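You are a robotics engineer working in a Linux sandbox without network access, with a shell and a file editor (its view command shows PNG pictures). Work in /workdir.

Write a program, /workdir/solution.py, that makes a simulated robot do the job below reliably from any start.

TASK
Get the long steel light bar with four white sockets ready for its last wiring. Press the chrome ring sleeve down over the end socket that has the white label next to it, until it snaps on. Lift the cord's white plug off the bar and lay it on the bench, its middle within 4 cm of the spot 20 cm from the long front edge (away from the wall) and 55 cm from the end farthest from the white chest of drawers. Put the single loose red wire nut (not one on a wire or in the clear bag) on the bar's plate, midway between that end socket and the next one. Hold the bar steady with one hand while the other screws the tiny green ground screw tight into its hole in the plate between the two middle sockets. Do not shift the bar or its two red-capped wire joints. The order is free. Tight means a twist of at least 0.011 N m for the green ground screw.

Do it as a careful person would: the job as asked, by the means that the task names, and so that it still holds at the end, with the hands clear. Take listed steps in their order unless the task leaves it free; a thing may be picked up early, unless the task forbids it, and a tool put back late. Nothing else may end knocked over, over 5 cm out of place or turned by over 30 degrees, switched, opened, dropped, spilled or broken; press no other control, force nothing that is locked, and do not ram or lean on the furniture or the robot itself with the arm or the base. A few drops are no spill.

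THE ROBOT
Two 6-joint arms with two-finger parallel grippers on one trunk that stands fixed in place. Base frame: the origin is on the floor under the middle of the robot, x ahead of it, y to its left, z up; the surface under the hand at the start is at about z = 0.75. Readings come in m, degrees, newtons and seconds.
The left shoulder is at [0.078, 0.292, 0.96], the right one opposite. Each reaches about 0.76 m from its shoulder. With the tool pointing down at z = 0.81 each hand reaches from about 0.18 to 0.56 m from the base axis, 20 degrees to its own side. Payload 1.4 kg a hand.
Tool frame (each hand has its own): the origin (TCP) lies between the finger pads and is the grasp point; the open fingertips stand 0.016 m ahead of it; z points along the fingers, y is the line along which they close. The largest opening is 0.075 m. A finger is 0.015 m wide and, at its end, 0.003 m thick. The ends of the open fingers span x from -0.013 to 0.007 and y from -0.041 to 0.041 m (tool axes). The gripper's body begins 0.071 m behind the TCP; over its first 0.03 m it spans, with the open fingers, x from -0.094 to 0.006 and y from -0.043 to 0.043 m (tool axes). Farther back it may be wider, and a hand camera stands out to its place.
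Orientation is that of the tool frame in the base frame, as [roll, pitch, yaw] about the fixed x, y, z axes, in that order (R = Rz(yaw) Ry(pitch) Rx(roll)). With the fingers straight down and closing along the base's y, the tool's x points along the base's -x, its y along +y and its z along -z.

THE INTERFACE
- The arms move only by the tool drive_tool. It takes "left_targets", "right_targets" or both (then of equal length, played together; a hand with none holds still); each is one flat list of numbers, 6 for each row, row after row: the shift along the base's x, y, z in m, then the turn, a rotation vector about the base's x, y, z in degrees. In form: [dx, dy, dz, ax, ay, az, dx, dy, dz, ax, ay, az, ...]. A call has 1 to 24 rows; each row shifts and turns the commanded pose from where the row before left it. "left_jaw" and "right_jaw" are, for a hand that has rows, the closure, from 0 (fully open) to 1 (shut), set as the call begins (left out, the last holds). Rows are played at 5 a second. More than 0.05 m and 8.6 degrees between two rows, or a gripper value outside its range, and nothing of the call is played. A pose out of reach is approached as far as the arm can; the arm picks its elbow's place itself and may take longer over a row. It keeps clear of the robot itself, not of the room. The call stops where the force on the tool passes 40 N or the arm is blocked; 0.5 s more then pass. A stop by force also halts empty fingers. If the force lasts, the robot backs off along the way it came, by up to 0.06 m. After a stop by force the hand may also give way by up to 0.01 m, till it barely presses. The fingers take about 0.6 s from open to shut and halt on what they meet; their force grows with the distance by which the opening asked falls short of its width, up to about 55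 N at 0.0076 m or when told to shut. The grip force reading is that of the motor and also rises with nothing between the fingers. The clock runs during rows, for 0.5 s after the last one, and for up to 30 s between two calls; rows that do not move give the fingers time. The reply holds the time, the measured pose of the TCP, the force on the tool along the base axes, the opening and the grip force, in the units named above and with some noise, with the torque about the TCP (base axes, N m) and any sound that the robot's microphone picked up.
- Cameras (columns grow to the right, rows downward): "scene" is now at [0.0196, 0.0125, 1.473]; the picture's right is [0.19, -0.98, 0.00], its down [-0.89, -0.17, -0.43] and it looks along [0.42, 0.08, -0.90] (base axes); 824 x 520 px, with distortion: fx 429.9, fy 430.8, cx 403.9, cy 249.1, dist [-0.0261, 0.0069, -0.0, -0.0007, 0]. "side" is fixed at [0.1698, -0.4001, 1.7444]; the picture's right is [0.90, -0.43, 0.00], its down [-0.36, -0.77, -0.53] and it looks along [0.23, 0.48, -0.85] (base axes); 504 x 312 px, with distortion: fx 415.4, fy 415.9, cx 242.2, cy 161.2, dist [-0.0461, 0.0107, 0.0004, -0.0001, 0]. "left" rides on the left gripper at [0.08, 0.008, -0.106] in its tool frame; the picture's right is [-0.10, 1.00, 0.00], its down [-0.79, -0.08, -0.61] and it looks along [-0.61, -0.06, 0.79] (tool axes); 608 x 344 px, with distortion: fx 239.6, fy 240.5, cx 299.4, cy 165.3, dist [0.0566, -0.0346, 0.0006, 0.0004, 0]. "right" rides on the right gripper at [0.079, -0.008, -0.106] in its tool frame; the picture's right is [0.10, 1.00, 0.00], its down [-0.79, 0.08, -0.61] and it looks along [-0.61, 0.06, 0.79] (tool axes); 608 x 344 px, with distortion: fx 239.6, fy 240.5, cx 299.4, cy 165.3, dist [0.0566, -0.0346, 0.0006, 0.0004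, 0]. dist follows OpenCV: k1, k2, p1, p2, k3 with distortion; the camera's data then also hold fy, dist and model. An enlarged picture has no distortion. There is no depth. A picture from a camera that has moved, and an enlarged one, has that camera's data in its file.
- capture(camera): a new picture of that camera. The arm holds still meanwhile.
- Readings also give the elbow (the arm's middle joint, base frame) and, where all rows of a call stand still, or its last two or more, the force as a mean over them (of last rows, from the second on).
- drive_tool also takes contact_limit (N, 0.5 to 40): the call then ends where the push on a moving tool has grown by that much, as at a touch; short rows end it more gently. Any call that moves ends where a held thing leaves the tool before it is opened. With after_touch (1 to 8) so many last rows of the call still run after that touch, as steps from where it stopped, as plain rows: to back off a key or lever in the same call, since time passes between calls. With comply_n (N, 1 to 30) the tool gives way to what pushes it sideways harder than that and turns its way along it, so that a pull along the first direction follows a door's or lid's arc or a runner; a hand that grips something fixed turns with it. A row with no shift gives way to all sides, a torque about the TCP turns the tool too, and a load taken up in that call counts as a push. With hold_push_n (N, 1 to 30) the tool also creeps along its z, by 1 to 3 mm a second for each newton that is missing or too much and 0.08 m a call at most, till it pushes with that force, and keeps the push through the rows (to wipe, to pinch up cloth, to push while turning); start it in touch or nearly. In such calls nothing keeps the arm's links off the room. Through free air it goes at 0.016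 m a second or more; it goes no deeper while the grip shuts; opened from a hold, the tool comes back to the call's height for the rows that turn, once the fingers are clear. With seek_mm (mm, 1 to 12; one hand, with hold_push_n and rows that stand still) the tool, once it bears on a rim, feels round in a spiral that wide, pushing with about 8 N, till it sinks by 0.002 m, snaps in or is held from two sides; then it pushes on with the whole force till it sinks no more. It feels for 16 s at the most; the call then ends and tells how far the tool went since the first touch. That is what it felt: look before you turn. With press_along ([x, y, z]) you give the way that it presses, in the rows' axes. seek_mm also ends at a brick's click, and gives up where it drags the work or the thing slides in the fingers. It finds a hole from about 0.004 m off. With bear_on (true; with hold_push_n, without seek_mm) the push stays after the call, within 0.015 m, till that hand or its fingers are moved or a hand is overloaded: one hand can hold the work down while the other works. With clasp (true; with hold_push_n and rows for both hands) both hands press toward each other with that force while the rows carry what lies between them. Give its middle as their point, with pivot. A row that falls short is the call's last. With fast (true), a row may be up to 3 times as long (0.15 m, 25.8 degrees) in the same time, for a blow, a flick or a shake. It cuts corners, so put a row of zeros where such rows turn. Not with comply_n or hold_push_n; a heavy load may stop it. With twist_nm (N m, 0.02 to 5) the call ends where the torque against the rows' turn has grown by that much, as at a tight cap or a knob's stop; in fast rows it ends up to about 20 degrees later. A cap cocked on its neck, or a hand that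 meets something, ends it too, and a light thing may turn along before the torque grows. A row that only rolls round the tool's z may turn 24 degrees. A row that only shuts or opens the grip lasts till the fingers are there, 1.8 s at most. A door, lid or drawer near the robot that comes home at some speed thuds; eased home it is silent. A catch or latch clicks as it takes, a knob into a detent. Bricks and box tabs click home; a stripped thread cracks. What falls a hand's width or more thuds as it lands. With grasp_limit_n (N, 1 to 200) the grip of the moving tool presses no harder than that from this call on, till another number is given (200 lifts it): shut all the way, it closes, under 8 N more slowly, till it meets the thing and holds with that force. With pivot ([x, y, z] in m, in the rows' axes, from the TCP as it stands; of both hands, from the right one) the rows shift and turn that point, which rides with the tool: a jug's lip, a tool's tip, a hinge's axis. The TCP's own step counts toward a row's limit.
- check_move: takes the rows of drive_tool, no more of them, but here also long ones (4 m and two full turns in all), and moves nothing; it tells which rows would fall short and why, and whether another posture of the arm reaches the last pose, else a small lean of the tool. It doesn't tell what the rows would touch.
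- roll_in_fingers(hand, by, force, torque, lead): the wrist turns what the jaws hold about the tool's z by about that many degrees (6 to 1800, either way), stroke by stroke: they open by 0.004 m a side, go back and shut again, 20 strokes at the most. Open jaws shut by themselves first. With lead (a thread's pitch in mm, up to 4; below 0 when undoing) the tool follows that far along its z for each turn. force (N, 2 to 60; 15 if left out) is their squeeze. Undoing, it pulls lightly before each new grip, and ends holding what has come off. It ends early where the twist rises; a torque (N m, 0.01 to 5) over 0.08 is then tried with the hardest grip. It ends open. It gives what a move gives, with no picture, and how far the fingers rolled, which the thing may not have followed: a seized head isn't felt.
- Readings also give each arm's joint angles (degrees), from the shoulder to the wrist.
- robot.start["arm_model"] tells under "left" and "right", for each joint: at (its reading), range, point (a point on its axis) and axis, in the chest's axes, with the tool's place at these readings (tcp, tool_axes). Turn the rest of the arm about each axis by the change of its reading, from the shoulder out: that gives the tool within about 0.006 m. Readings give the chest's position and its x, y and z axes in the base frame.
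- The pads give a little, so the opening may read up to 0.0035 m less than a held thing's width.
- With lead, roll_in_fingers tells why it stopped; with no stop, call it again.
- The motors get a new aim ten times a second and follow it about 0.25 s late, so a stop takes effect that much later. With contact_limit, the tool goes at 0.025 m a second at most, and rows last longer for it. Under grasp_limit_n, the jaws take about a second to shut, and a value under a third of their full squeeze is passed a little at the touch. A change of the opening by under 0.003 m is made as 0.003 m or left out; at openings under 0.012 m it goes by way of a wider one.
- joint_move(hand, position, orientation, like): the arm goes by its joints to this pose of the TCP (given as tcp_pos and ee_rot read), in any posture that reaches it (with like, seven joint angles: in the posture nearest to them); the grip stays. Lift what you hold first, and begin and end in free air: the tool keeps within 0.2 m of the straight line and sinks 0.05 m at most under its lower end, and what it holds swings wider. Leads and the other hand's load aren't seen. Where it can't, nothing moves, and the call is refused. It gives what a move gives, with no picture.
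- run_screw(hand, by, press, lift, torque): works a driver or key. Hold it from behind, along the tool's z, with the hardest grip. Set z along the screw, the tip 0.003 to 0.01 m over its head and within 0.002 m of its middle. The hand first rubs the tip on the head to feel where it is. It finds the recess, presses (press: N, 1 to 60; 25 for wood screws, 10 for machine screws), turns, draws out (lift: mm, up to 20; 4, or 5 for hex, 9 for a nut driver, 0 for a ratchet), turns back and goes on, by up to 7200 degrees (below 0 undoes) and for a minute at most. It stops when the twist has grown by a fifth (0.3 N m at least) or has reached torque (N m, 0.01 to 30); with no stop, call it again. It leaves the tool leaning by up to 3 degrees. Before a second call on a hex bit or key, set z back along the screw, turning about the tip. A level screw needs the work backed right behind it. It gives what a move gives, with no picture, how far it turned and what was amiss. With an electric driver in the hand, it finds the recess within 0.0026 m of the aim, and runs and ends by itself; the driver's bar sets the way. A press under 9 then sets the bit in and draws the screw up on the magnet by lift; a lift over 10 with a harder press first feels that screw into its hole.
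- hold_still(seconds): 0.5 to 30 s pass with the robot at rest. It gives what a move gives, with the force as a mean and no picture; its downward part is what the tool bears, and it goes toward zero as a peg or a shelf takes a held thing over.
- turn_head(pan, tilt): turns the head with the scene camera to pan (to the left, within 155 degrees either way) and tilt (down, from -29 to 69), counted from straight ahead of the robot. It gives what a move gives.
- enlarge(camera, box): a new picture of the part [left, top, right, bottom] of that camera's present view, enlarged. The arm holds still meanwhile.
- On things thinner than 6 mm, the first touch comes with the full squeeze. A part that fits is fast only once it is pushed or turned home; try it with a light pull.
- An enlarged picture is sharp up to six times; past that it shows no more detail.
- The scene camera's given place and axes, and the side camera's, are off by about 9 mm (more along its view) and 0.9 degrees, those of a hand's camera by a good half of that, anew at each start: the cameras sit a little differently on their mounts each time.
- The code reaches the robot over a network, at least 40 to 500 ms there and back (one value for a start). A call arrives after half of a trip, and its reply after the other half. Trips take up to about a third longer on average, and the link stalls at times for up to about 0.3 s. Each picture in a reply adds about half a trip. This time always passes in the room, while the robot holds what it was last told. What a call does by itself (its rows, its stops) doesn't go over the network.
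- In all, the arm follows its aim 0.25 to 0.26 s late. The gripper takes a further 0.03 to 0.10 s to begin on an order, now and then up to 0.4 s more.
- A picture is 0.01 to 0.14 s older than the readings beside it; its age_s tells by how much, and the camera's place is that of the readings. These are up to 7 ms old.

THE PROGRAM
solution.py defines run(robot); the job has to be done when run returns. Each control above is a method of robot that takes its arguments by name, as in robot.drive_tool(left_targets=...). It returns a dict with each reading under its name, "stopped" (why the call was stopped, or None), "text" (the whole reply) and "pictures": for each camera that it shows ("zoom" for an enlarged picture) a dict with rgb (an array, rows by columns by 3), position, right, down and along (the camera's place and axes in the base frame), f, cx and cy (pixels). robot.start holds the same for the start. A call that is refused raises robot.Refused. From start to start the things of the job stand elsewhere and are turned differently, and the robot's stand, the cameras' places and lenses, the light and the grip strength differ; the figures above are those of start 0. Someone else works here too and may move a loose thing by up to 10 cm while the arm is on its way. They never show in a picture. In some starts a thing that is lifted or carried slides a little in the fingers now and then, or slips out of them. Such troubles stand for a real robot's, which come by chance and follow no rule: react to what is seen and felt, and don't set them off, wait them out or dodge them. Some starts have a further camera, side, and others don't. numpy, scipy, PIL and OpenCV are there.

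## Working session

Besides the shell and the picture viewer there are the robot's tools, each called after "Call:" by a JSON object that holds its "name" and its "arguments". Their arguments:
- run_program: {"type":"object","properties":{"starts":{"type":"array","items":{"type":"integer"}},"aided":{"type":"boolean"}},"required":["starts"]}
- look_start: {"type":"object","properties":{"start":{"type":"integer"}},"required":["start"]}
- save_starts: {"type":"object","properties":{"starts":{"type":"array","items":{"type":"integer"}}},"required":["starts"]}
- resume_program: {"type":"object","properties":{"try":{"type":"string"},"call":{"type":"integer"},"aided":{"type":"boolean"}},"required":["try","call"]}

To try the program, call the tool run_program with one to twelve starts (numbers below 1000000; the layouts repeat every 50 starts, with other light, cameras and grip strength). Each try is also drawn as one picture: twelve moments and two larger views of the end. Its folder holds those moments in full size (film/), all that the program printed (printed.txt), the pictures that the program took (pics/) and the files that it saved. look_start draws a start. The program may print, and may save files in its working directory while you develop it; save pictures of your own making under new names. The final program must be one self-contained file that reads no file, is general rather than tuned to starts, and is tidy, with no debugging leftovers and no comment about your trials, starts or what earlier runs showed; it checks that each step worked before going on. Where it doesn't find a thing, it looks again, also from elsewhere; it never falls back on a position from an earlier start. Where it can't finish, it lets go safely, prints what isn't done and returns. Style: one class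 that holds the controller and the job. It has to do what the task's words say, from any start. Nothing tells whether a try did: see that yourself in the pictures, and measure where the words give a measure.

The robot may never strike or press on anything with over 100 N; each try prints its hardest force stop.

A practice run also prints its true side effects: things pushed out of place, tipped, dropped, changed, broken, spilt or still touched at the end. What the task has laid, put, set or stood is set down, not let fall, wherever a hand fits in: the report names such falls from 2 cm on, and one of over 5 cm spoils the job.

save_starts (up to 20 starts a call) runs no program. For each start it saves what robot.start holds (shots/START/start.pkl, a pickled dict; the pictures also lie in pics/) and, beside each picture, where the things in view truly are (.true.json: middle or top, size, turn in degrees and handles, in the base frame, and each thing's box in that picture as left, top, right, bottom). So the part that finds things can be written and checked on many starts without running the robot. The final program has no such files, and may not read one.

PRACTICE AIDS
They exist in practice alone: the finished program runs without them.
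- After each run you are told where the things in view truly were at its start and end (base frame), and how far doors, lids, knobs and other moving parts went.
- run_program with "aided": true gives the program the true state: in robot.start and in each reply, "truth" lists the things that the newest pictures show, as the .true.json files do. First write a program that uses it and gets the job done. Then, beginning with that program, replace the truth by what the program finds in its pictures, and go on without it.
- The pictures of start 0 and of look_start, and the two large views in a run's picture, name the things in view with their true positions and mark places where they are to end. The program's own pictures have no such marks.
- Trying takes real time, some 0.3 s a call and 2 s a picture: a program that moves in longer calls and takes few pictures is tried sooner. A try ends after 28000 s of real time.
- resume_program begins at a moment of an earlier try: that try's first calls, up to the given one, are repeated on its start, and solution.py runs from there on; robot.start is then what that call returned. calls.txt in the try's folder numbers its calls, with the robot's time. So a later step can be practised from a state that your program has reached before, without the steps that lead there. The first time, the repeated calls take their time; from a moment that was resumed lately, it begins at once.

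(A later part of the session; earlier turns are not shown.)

View /workdir/v.png

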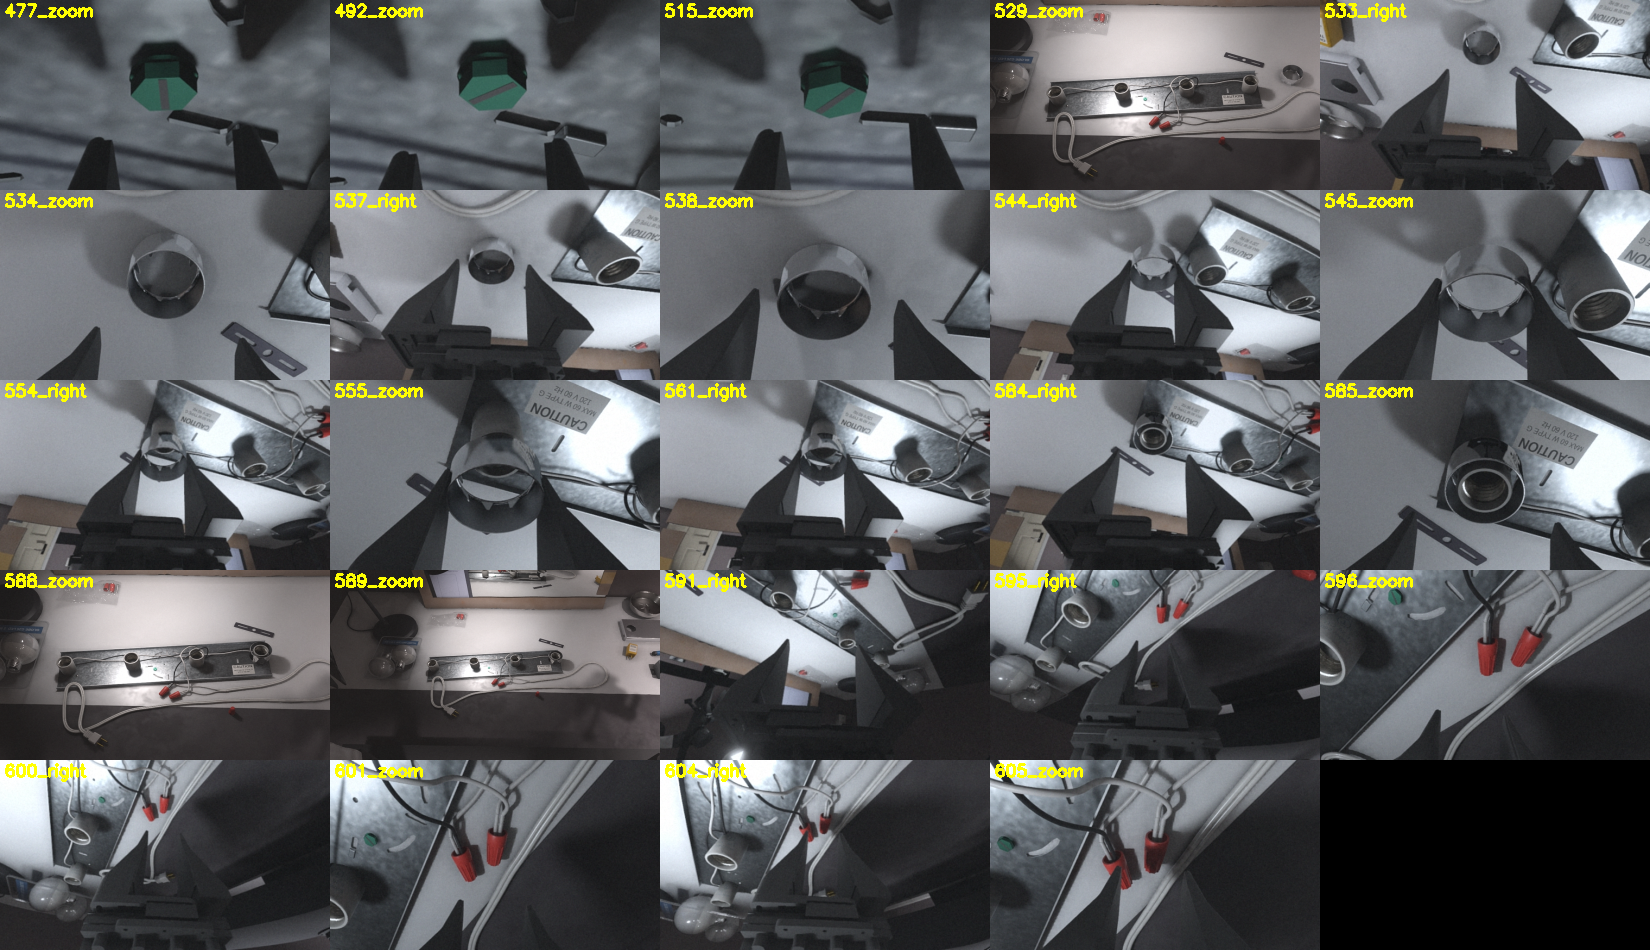

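```bash
cd /workdir && wc -l job.py && cmp job.py solution.py; sed -n 1,420p job.py
```

```text
1583 job.py
"""Gets the light bar ready for its last wiring: ground screw, chrome sleeve, plug and wire nut."""
from contextlib import suppress
from itertools import product
from types import SimpleNamespace as Record

import cv2
import numpy as np
from scipy.spatial.transform import Rotation

MM = 0.001
UP = np.array([0.0, 0.0, 1.0])
STILL = np.zeros(6)

# The bench, and the plug's spot on it. The chest of drawers stands at its right end.
BENCH = 0.75
CLEAR = BENCH + 0.115
SPOT_FROM_FRONT = 0.20
SPOT_FROM_LEFT_END = 0.55

# The bar, in its own frame: x along it toward the label, z up from the bench.
SOCKETS = np.array([-217.5, -72.5, 72.5, 217.5]) * MM
SOCKET_TOP = 40.5 * MM
PLATE = 1.5 * MM
GROUND_HOLE = np.array([-24 * MM, -12.7 * MM, PLATE])
LABEL = np.array([179 * MM, -27.65 * MM, PLATE])
FLANGE = np.array([185 * MM, -52.2 * MM, PLATE])
NUT_SPOT = np.array([SOCKETS[2:].mean(), -3 * MM, PLATE])
SLEEVE_SEAT = np.array([SOCKETS[3], 0, 21 * MM])
PAST_THE_LEADS = -27 * MM
STROKE = (120, 58)  # The hand's yaws on the bar between which the fingers clear the socket and the leads.

# The small parts.
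SCREW_HEIGHT = 6 * MM
SCREW_HEAD = np.array([0, 0, -1.6]) * MM  # The middle of its head, from its top.
SCREW_JUT = 1.4 * MM  # How far it is to jut out below the fingertips.
SCREW_RESTS = (0, 58, 90, 180)  # The tilts at which it can lie.
SLEEVE_RADIUS = 25 * MM
SLEEVE_HEIGHT = 22 * MM
NUT_RADIUS = 7 * MM
NUT_HEIGHT = 24 * MM
PLUG_MIDDLE = 8.5 * MM

# The gripper, in the tool's frame.
TIP = 16 * MM
PAD_FRONT = 5.5 * MM
SCREW_LEAN = 25
PINCH = np.array([5.4, 0, 16.85]) * MM  # At that lean: on the screw's axis and level with the pads' low corners.
OPEN = 75 * MM
PAD_CORNERS = np.array([[PAD_FRONT, side * OPEN / 2, TIP] for side in (-1, 1)])
JOINTS = [0, 1, 3, 4, 5, 6]
JOINT_STIFFNESS = np.array([80, 80, 80, 40, 10, 10])


class Failed(Exception):
    """A step can't be finished."""


class Slipped(Failed):
    """A thing isn't in the fingers where it should be."""


# ---------------------------------------------------------------- geometry

def rigid(place=(0, 0, 0), turn=np.eye(3)):
    pose = np.eye(4)
    pose[:3, :3], pose[:3, 3] = turn, place
    return pose


def spin(vector):
    return Rotation.from_rotvec(vector).as_matrix()


def about_z(degrees):
    return spin(np.radians(degrees) * UP)


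def rotvec(turn):
    return Rotation.from_matrix(turn).as_rotvec()


def put(pose, points):
    return np.asarray(points, float) @ pose[:3, :3].T + pose[:3, 3]


def heading(vector):
    return np.degrees(np.arctan2(vector[1], vector[0]))


def level(degrees):
    return about_z(degrees)[:, 0]


def tilt_of(pose):
    return np.degrees(np.arctan2(size(pose[:2, 2]), pose[2, 2]))


def upright(pose):
    return tilt_of(pose) < 30


def wrap(degrees, period=360):
    return (degrees + period / 2) % period - period / 2


def size(vector):
    return float(np.linalg.norm(vector))


def motion(twist, pivot):
    """The rigid motion that turns about the pivot by twist[3:] and shifts by twist[:3]."""
    turn = spin(twist[3:])
    return rigid(pivot - turn @ pivot + twist[:3], turn)


def tool_at(tip, yaw, lean=0.0, toward=None):
    """The tool's pose with its fingertips at tip, its camera looking to yaw and its fingers leaning."""
    axis = np.cross(level(yaw if toward is None else toward), UP)
    turn = spin(np.radians(lean) * axis) @ about_z(yaw) @ np.diag([-1.0, 1.0, -1.0])
    return rigid(np.asarray(tip) - TIP * turn[:, 2], turn)


def tip_of(pose):
    return put(pose, TIP * UP)


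def yaw_of(pose):
    return heading(-pose[:3, 0])


def forward(arm, angles):
    """The tool's pose at these joint angles, and how it shifts and turns with each of them."""
    pose, points, axes = np.eye(4), [], []
    for point, axis, angle in zip(arm.points, arm.axes, angles - arm.zero):
        points.append(put(pose, point))
        axes.append(pose[:3, :3] @ axis)
        pose = pose @ motion(np.r_[0, 0, 0, angle * axis], point)
    pose = pose @ arm.home
    return pose, np.vstack([np.cross(axes, pose[:3, 3] - points).T, np.transpose(axes)])


def difference(goal, pose):
    return np.r_[goal[:3, 3] - pose[:3, 3], rotvec(goal[:3, :3] @ pose[:3, :3].T)]


def inverse(arm, goal, angles):
    """The joint angles that come nearest to the goal, and by how much they miss it."""
    scale = np.array([1, 1, 1, 0.3, 0.3, 0.3])
    for _ in range(40):
        pose, jacobian = forward(arm, angles)
        miss, jacobian = scale * difference(goal, pose), scale[:, None] * jacobian
        if size(miss) < 1e-6:
            break
        step = np.linalg.solve(jacobian.T @ jacobian + 1e-6 * np.eye(6), jacobian.T @ miss)
        angles = np.clip(angles + step * min(1, 0.3 / np.abs(step).max()), *arm.limits.T)
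    return angles, size(miss)


# ---------------------------------------------------------------- pictures

def make_view(picture):
    """A picture without distortion, with its camera's pose (x right, y down, z ahead)."""
    rgb, f, cx, cy = picture["rgb"], picture["f"], picture["cx"], picture["cy"]
    if "dist" in picture:
        lens = np.array([[f, 0, cx], [0, picture.get("fy", f), cy], [0, 0, 1]])
        ideal = np.array([[f, 0, cx], [0, f, cy], [0, 0, 1]])
        maps = cv2.initUndistortRectifyMap(lens, picture["dist"], None, ideal, rgb.shape[1::-1], cv2.CV_32FC1)
        rgb = cv2.remap(rgb, *maps, cv2.INTER_CUBIC, borderMode=cv2.BORDER_REPLICATE)
    axes = Rotation.from_matrix(np.transpose([picture[k] for k in ("right", "down", "along")])).as_matrix()
    return Record(rgb=rgb, f=f, centre=np.array([cx, cy]), pose=rigid(picture["position"], axes),
                  hidden=np.zeros(rgb.shape[:2], bool))


def project(view, points):
    local = (np.asarray(points) - view.pose[:3, 3]) @ view.pose[:3, :3]
    return view.centre + view.f * local[..., :2] / np.maximum(local[..., 2:], 1e-3)


def rays(view, pixels):
    flat = (np.asarray(pixels, float) - view.centre) / view.f
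    return np.concatenate([flat, np.ones_like(flat[..., :1])], -1) @ view.pose[:3, :3].T


def on_level(view, pixels, z):
    ray = rays(view, pixels)
    return view.pose[:3, 3] + ray * (z - view.pose[2, 3]) / np.minimum(ray[..., 2:], -1e-3)


def sample(image, pixels, method=cv2.INTER_LINEAR):
    pixels = pixels.astype(np.float32)
    return np.concatenate([cv2.remap(image, part, None, method)
                           for part in np.array_split(pixels, len(pixels) // 30000 + 1)])


def visible(view, pixels):
    inside = np.all((pixels > 2) & (pixels < np.array(view.hidden.shape[::-1]) - 3), -1)
    column, row = np.where(inside[..., None], pixels, 0).round().astype(int).T
    return inside & ~view.hidden[row, column].T


def gradients(view):
    """The slope of the picture's brightness, or of its tint (if it has one) where that is steeper."""
    def slope_of(image):
        return np.dstack([cv2.Sobel(image, cv2.CV_32F, 1, 0), cv2.Sobel(image, cv2.CV_32F, 0, 1)]) / 8

    slope = slope_of(cv2.GaussianBlur(np.sqrt(view.rgb.astype(np.float32).mean(2) + 4), (0, 0), 0.8))
    if hasattr(view, "tint"):
        tint = slope_of(view.tint)
        slope = np.where(np.linalg.norm(tint, axis=2, keepdims=True) > np.linalg.norm(slope, axis=2, keepdims=True),
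                         tint, slope)
    slope[view.hidden] = 0
    return slope


def doubled(vectors, floor=0.0):
    """Directions with their angle doubled, so that opposite ones agree; short ones fade out."""
    x, y = vectors[..., 0], vectors[..., 1]
    return np.stack([x * x - y * y, 2 * x * y], -1) / (x * x + y * y + floor ** 2 + 1e-12)[..., None]


# An outline is an array with a row for each edge point: its place, its tangent and its weight.

def circle(centre, radius, count, weight=1.0):
    angle = np.linspace(0, 2 * np.pi, count, endpoint=False) + 0.1
    out = np.c_[np.cos(angle), np.sin(angle), 0 * angle]
    return np.c_[centre + radius * out, np.cross(UP, out), np.full(count, weight)]


def polyline(corners, spacing, weight=1.0):
    rows = []
    for a, b in zip(np.array(corners[:-1], float), np.array(corners[1:], float)):
        count = max(1, round(size(b - a) / spacing))
        rows += [np.r_[a + (b - a) * (k + 0.5) / count, (b - a) / size(b - a), weight] for k in range(count)]
    return np.array(rows)


def placed(outline, pose):
    return np.c_[put(pose, outline[:, :3]), outline[:, 3:6] @ pose[:3, :3].T, outline[:, 6]]


def facing(outline, centre, eye):
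    """Which points of a circle lie on the side that is turned to the eye."""
    return ((outline[:, :2] - centre[:2]) * (eye[:2] - outline[:, :2])).sum(1) > 0


def wall_lines(foot, radius, heights, eye, weight):
    """The two outermost lines of an upright cylinder, as seen from the eye."""
    half = np.degrees(np.arccos(min(1, radius / size((eye - foot)[:2]))))
    feet = [foot + radius * level(heading(eye - foot) + side * half) for side in (-1, 1)]
    return [polyline([place + z * UP for z in heights], 5 * MM, weight) for place in feet]


def bar_outline(pose, view):
    """The edges of the bar that the camera can see."""
    eye, parts = put(np.linalg.inv(pose), view.pose[:3, 3]), []
    for x in SOCKETS:
        top = np.array([x, 0, SOCKET_TOP])
        far, near = circle(top, 17 * MM, 28, 1.5), circle(top, 16.45 * MM, 28)
        parts += [far[~facing(far, top, eye)], near[facing(near, top, eye)], circle(top, 14.75 * MM, 28, 1.5)]
        parts += wall_lines(top * [1, 1, 0], 17.05 * MM, (8 * MM, 38 * MM), eye, 1.5)
    parts += [circle(GROUND_HOLE, 1.95 * MM, 10), circle([-2.3 * MM, 1.7 * MM, PLATE], 1.45 * MM, 8, 0.7)]
    label = [LABEL + [x * 25.4 * MM, y * 14.25 * MM, 0] for x, y in ((-1, -1), (1, -1), (1, 1), (-1, 1), (-1, -1))]
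    parts.append(polyline(label, 5 * MM, 1.5))
    for side in (-1, 1):
        foot = 0 if side * eye[1] > 52 * MM else PLATE
        for y, z, weight in ((52.2 * MM, 8.3 * MM, 0.9), (52 * MM, foot, 0.4)):
            parts.append(polyline([(x * MM, side * y, z) for x in (-241, 241)], 8 * MM, weight))
        parts.append(polyline([(side * 241 * MM, y * MM, PLATE) for y in (-45, 45)], 6.5 * MM))
        for x in (166, 169.7):
            parts.append(polyline([(side * x * MM, y * MM, PLATE) for y in (-8.5, 3.5)], 3 * MM))
    outline = np.vstack(parts)
    for x in SOCKETS:
        sight, socket = eye - outline[:, :3], [x, 0] - outline[:, :2]
        nearest = np.clip((socket * sight[:, :2]).sum(1) / (sight[:, :2] ** 2).sum(1),
                          0, np.maximum((SOCKET_TOP - outline[:, 2]) / sight[:, 2], 0))
        clear = np.linalg.norm(socket - nearest[:, None] * sight[:, :2], axis=1) > 16.5 * MM
        outline = outline[clear | (outline[:, 2] > SOCKET_TOP - MM)]
    return placed(outline, pose)


def screw_outline(pose, view):
    """The edges of the screw that the camera can see; the pose is that of the middle of its top."""
    eye = put(np.linalg.inv(pose), view.pose[:3, 3])
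    corners = np.array([4.355 * level(angle) for angle in range(30, 400, 60)])
    walls = [[2.05 * level(heading(eye) + side) - depth * UP for depth in (3.3, 5.7)] for side in (-90, 90)]
    outline = np.vstack([polyline(corners, 0.6), polyline(corners - 2.46 * UP, 0.6, 0.5),
                         *(polyline([corner, corner - 2.46 * UP], 0.6, 0.5) for corner in corners[1:]),
                         *(circle(-depth * UP, 4.45, 40, 0.7) for depth in (2.46, 3.18)),
                         *(polyline(wall, 0.6, 0.7) for wall in walls), circle(-6 * UP, 2, 20, 0.7)])
    sight = outline[:, None, :3] + np.arange(0.3, 9, 0.3)[:, None] * eye / size(eye)
    depth, radius = -sight[..., 2], np.linalg.norm(sight[..., :2], axis=2)
    head = np.abs(sight @ np.transpose([level(angle) for angle in (0, 60, 120)])).max(2) < 3.75
    layers = [depth < 0, depth < 2.46, depth < 3.18, depth < 6]
    solid = np.select(layers, [False, head, radius < 4.4, radius < 2], False)
    return placed(outline[~solid.any(1)] * [MM, MM, MM, 1, 1, 1, 1], pose)


def screw_height(pose):
    """How high the screw's top is over the ground that it rests on."""
    rims = ((6, 2), (3.18, 3.77), (0, 3.77))
    return max(depth * pose[2, 2] + radius * size(pose[:2, 2]) for depth, radius in rims) * MM


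def sleeve_outline(pose, view):
    """The edges of the sleeve; the pose is that of the middle of its lower end."""
    eye, foot = put(np.linalg.inv(pose), view.pose[:3, 3]), np.zeros(3)
    outside, lip = circle(foot, SLEEVE_RADIUS, 60), circle(1.5 * MM * UP, SLEEVE_RADIUS - 2.2 * MM, 60, 0.5)
    rim = [circle(SLEEVE_HEIGHT * UP, SLEEVE_RADIUS - wall, 70, weight) for wall, weight in ((0.8 * MM, 1), (0, 0.7))]
    return placed(np.vstack([*rim, outside[facing(outside, foot, eye)], lip[~facing(lip, foot, eye)]]), pose)


def plug_outline(pose, view):
    """The edges of the plug as it lies flat; the pose is that of its middle, with x toward the prongs."""
    eye, lines = put(np.linalg.inv(pose), view.pose[:3, 3]) / MM, []
    for back, front, half, top in ((-7.8, 7, 10.3, 6.3), (7, 9, 11.4, 7.2), (-24, -8.5, 7.8, 4.8)):
        lines.append([(back, half, top), (front, half, top), (front, -half, top), (back, -half, top)])
    lines.append([(-24, -7.8, 4.8), (-24, 7.8, 4.8)])
    lines += [[(x, -8.5, 5.6), (x, 8.5, 5.6)] for x in (-18.5, -15.2, -11.9)]
    prongs = [[(13, y, z), (24.5, y, z)] for y in (-6.35, 6.35) for z in (-3.2, 3.2) if z > 0 or abs(eye[1]) > 25]
    return placed(np.vstack([polyline(np.array(line) * MM, 1.5 * MM, 1 + (line in prongs))
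                             for line in lines + prongs]), pose)


def nut_hull(pose, view):
    """The pixels round the wire nut; the pose is that of its middle, with z toward its closed end."""
    rims = [circle(z * NUT_HEIGHT / 2 * UP, radius, 16)[:, :3] for z, radius in ((-1, NUT_RADIUS), (1, 4.6 * MM))]
    return cv2.convexHull(project(view, put(pose, np.vstack(rims))).astype(np.float32))[:, 0]


def seen_edges(view, outline):
    """Where the outline's points lie in the picture, their normals there and their pixels per metre."""
    pixels = project(view, outline[:, :3])
    along = project(view, outline[:, :3] + 1e-4 * outline[:, 3:6]) - pixels
    length = np.linalg.norm(along, axis=1) + 1e-9
    return pixels, along[:, ::-1] * [-1, 1] / length[:, None], length * 1e4


def moved_pixels(view, points, twists, pivot):
    """The points' pixels after each of these motions."""
    turns = (view.pose[:3, :3].T @ spin(twists[:, 3:])).astype(np.float32)
    origins = ((pivot + twists[:, :3] - view.pose[:3, 3]) @ view.pose[:3, :3]).astype(np.float32)
    local = (points - pivot).astype(np.float32) @ turns.transpose(0, 2, 1) + origins[:, None]
    return view.centre.astype(np.float32) + np.float32(view.f) * local[..., :2] / np.maximum(local[..., 2:], 1e-3)


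def search(view, slope, outline, pivot, spread, count, random):
    """Anneals a swarm of guesses, in units of the spread, toward the best match of edge directions."""
    pixels, normals, scale = seen_edges(view, outline)
    near = np.flatnonzero(np.all((pixels > -40) & (pixels < np.array(slope.shape[1::-1]) + 40), 1))
    guesses = random.normal(size=(count, spread.shape[1]))
    guesses[0] = 0
    if len(near) < 8:
        return guesses[0]
    wanted = doubled(normals) * (outline[:, 6] * np.sqrt(scale / np.median(scale[near])))[:, None]
    directions, jitter = doubled(slope, 0.15), 0.35 * (6000 / max(count, 6000)) ** 0.3
    for blur, keep, children in ((4, 400, 10), (3, 200, 12), (2.2, 120, 16), (1.6, 60, 24), (1.1, 30, 30),
                                 (0.8, 10, 60), (0.6, 1, 0)):
        used = random.permutation(near)[:max(120, 2000000 // len(guesses))]
        field = cv2.GaussianBlur(directions, (0, 0), blur)
        score = np.concatenate([
            np.einsum("npk,pk->n", sample(field, moved_pixels(view, outline[used, :3], part @ spread.T, pivot)),
                      wanted[used].astype(np.float32))
            for part in np.array_split(guesses, len(guesses) // 4000 + 1)])
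        best = guesses[np.argsort(0.004 * (guesses ** 2).sum(1) - score / max(score.max(), 1e-6))[:keep]]
        young = np.repeat(best, children, 0)
        apart = best[random.integers(keep, size=len(young))] - best[random.integers(keep, size=len(young))]
        young += (0.25 * apart * random.random((len(young), 1))
                  + jitter * random.normal(size=young.shape) * random.random((len(young), 1)))
        guesses, jitter = np.vstack([best, young]), jitter * 0.6
    return guesses[0]


def nearest_edges(view, slope, outline, reach):
    """The picture's edge next to each point of the outline, sought along its normal."""
    pixels, normals, _ = seen_edges(view, outline)
    steps = np.arange(-reach, reach + 0.01, 0.25)
    probes = sample(slope, pixels[:, None] + normals[:, None] * steps[:, None], cv2.INTER_CUBIC)
    across = np.abs((probes * normals[:, None]).sum(2))
    along = np.abs((probes * (normals[:, None, ::-1] * [1, -1])).sum(2))
    peak = (across > 2 * along) & (across > 0.05)
    peak[:, 1:-1] &= (across[:, 1:-1] >= across[:, :-2]) & (across[:, 1:-1] > across[:, 2:])
    peak[:, [0, -1]] = False
    strength = peak * np.sqrt(across) * np.exp(-0.5 * (steps / (0.7 * reach)) ** 2)
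    shown = visible(view, pixels)
    return pixels + normals * steps[strength.argmax(1), None], normals, shown & peak.any(1), shown


def fit(view, outline, pivot, spread, random, count=6000, slack=1.0):
    """Moves the outline onto the picture's edges. The spread's columns are the twists it may make.

    Gives the motion, its information matrix, the count of points that match and their share of those in view.
    """
    slope = gradients(view)
    guess = search(view, slope, outline, pivot, spread, count, random) if count else np.zeros(spread.shape[1])
    information, matched, shown = np.zeros((6, 6)), 0, np.zeros(1)
    for reach in (3, 2, 1.5, 1.5):
        edges, normals, found, shown = nearest_edges(
            view, slope, placed(outline, motion(spread @ guess, pivot)), reach * slack)
        if found.sum() < 6:
            break
        for _ in range(3):
            twists = spread @ guess + np.vstack([np.zeros(6), 1e-3 * np.eye(6)])
            gaps = ((moved_pixels(view, outline[found, :3], twists, pivot) - edges[found]) * normals[found]).sum(2)
            jacobian, gap = (gaps[1:] - gaps[0]).T / 1e-3, gaps[0]
            weight = outline[found, 6] / (1 + (gap / (0.5 * slack)) ** 2) / (0.7 * slack) ** 2
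            information = jacobian.T @ (jacobian * weight[:, None])
            guess = guess - np.linalg.solve(spread.T @ information @ spread + np.eye(len(guess)),
                                            spread.T @ jacobian.T @ (weight * gap) + guess)
        matched = int((np.abs(gap) < 0.7 * slack).sum())
    return Record(twist=spread @ guess, motion=motion(spread @ guess, pivot), information=information,
                  matched=matched, share=matched / max(1, shown.sum()))


def level_grid(middle, reach, step, z):
    """Points on a level plane; rows run along y and columns along x."""
    x, y = np.meshgrid(*(np.arange(m - r, m + r, step) for m, r in zip(middle, reach)))
    return np.dstack([x, y, np.full_like(x, z)])


def ring_response(view, grid, radii):
```

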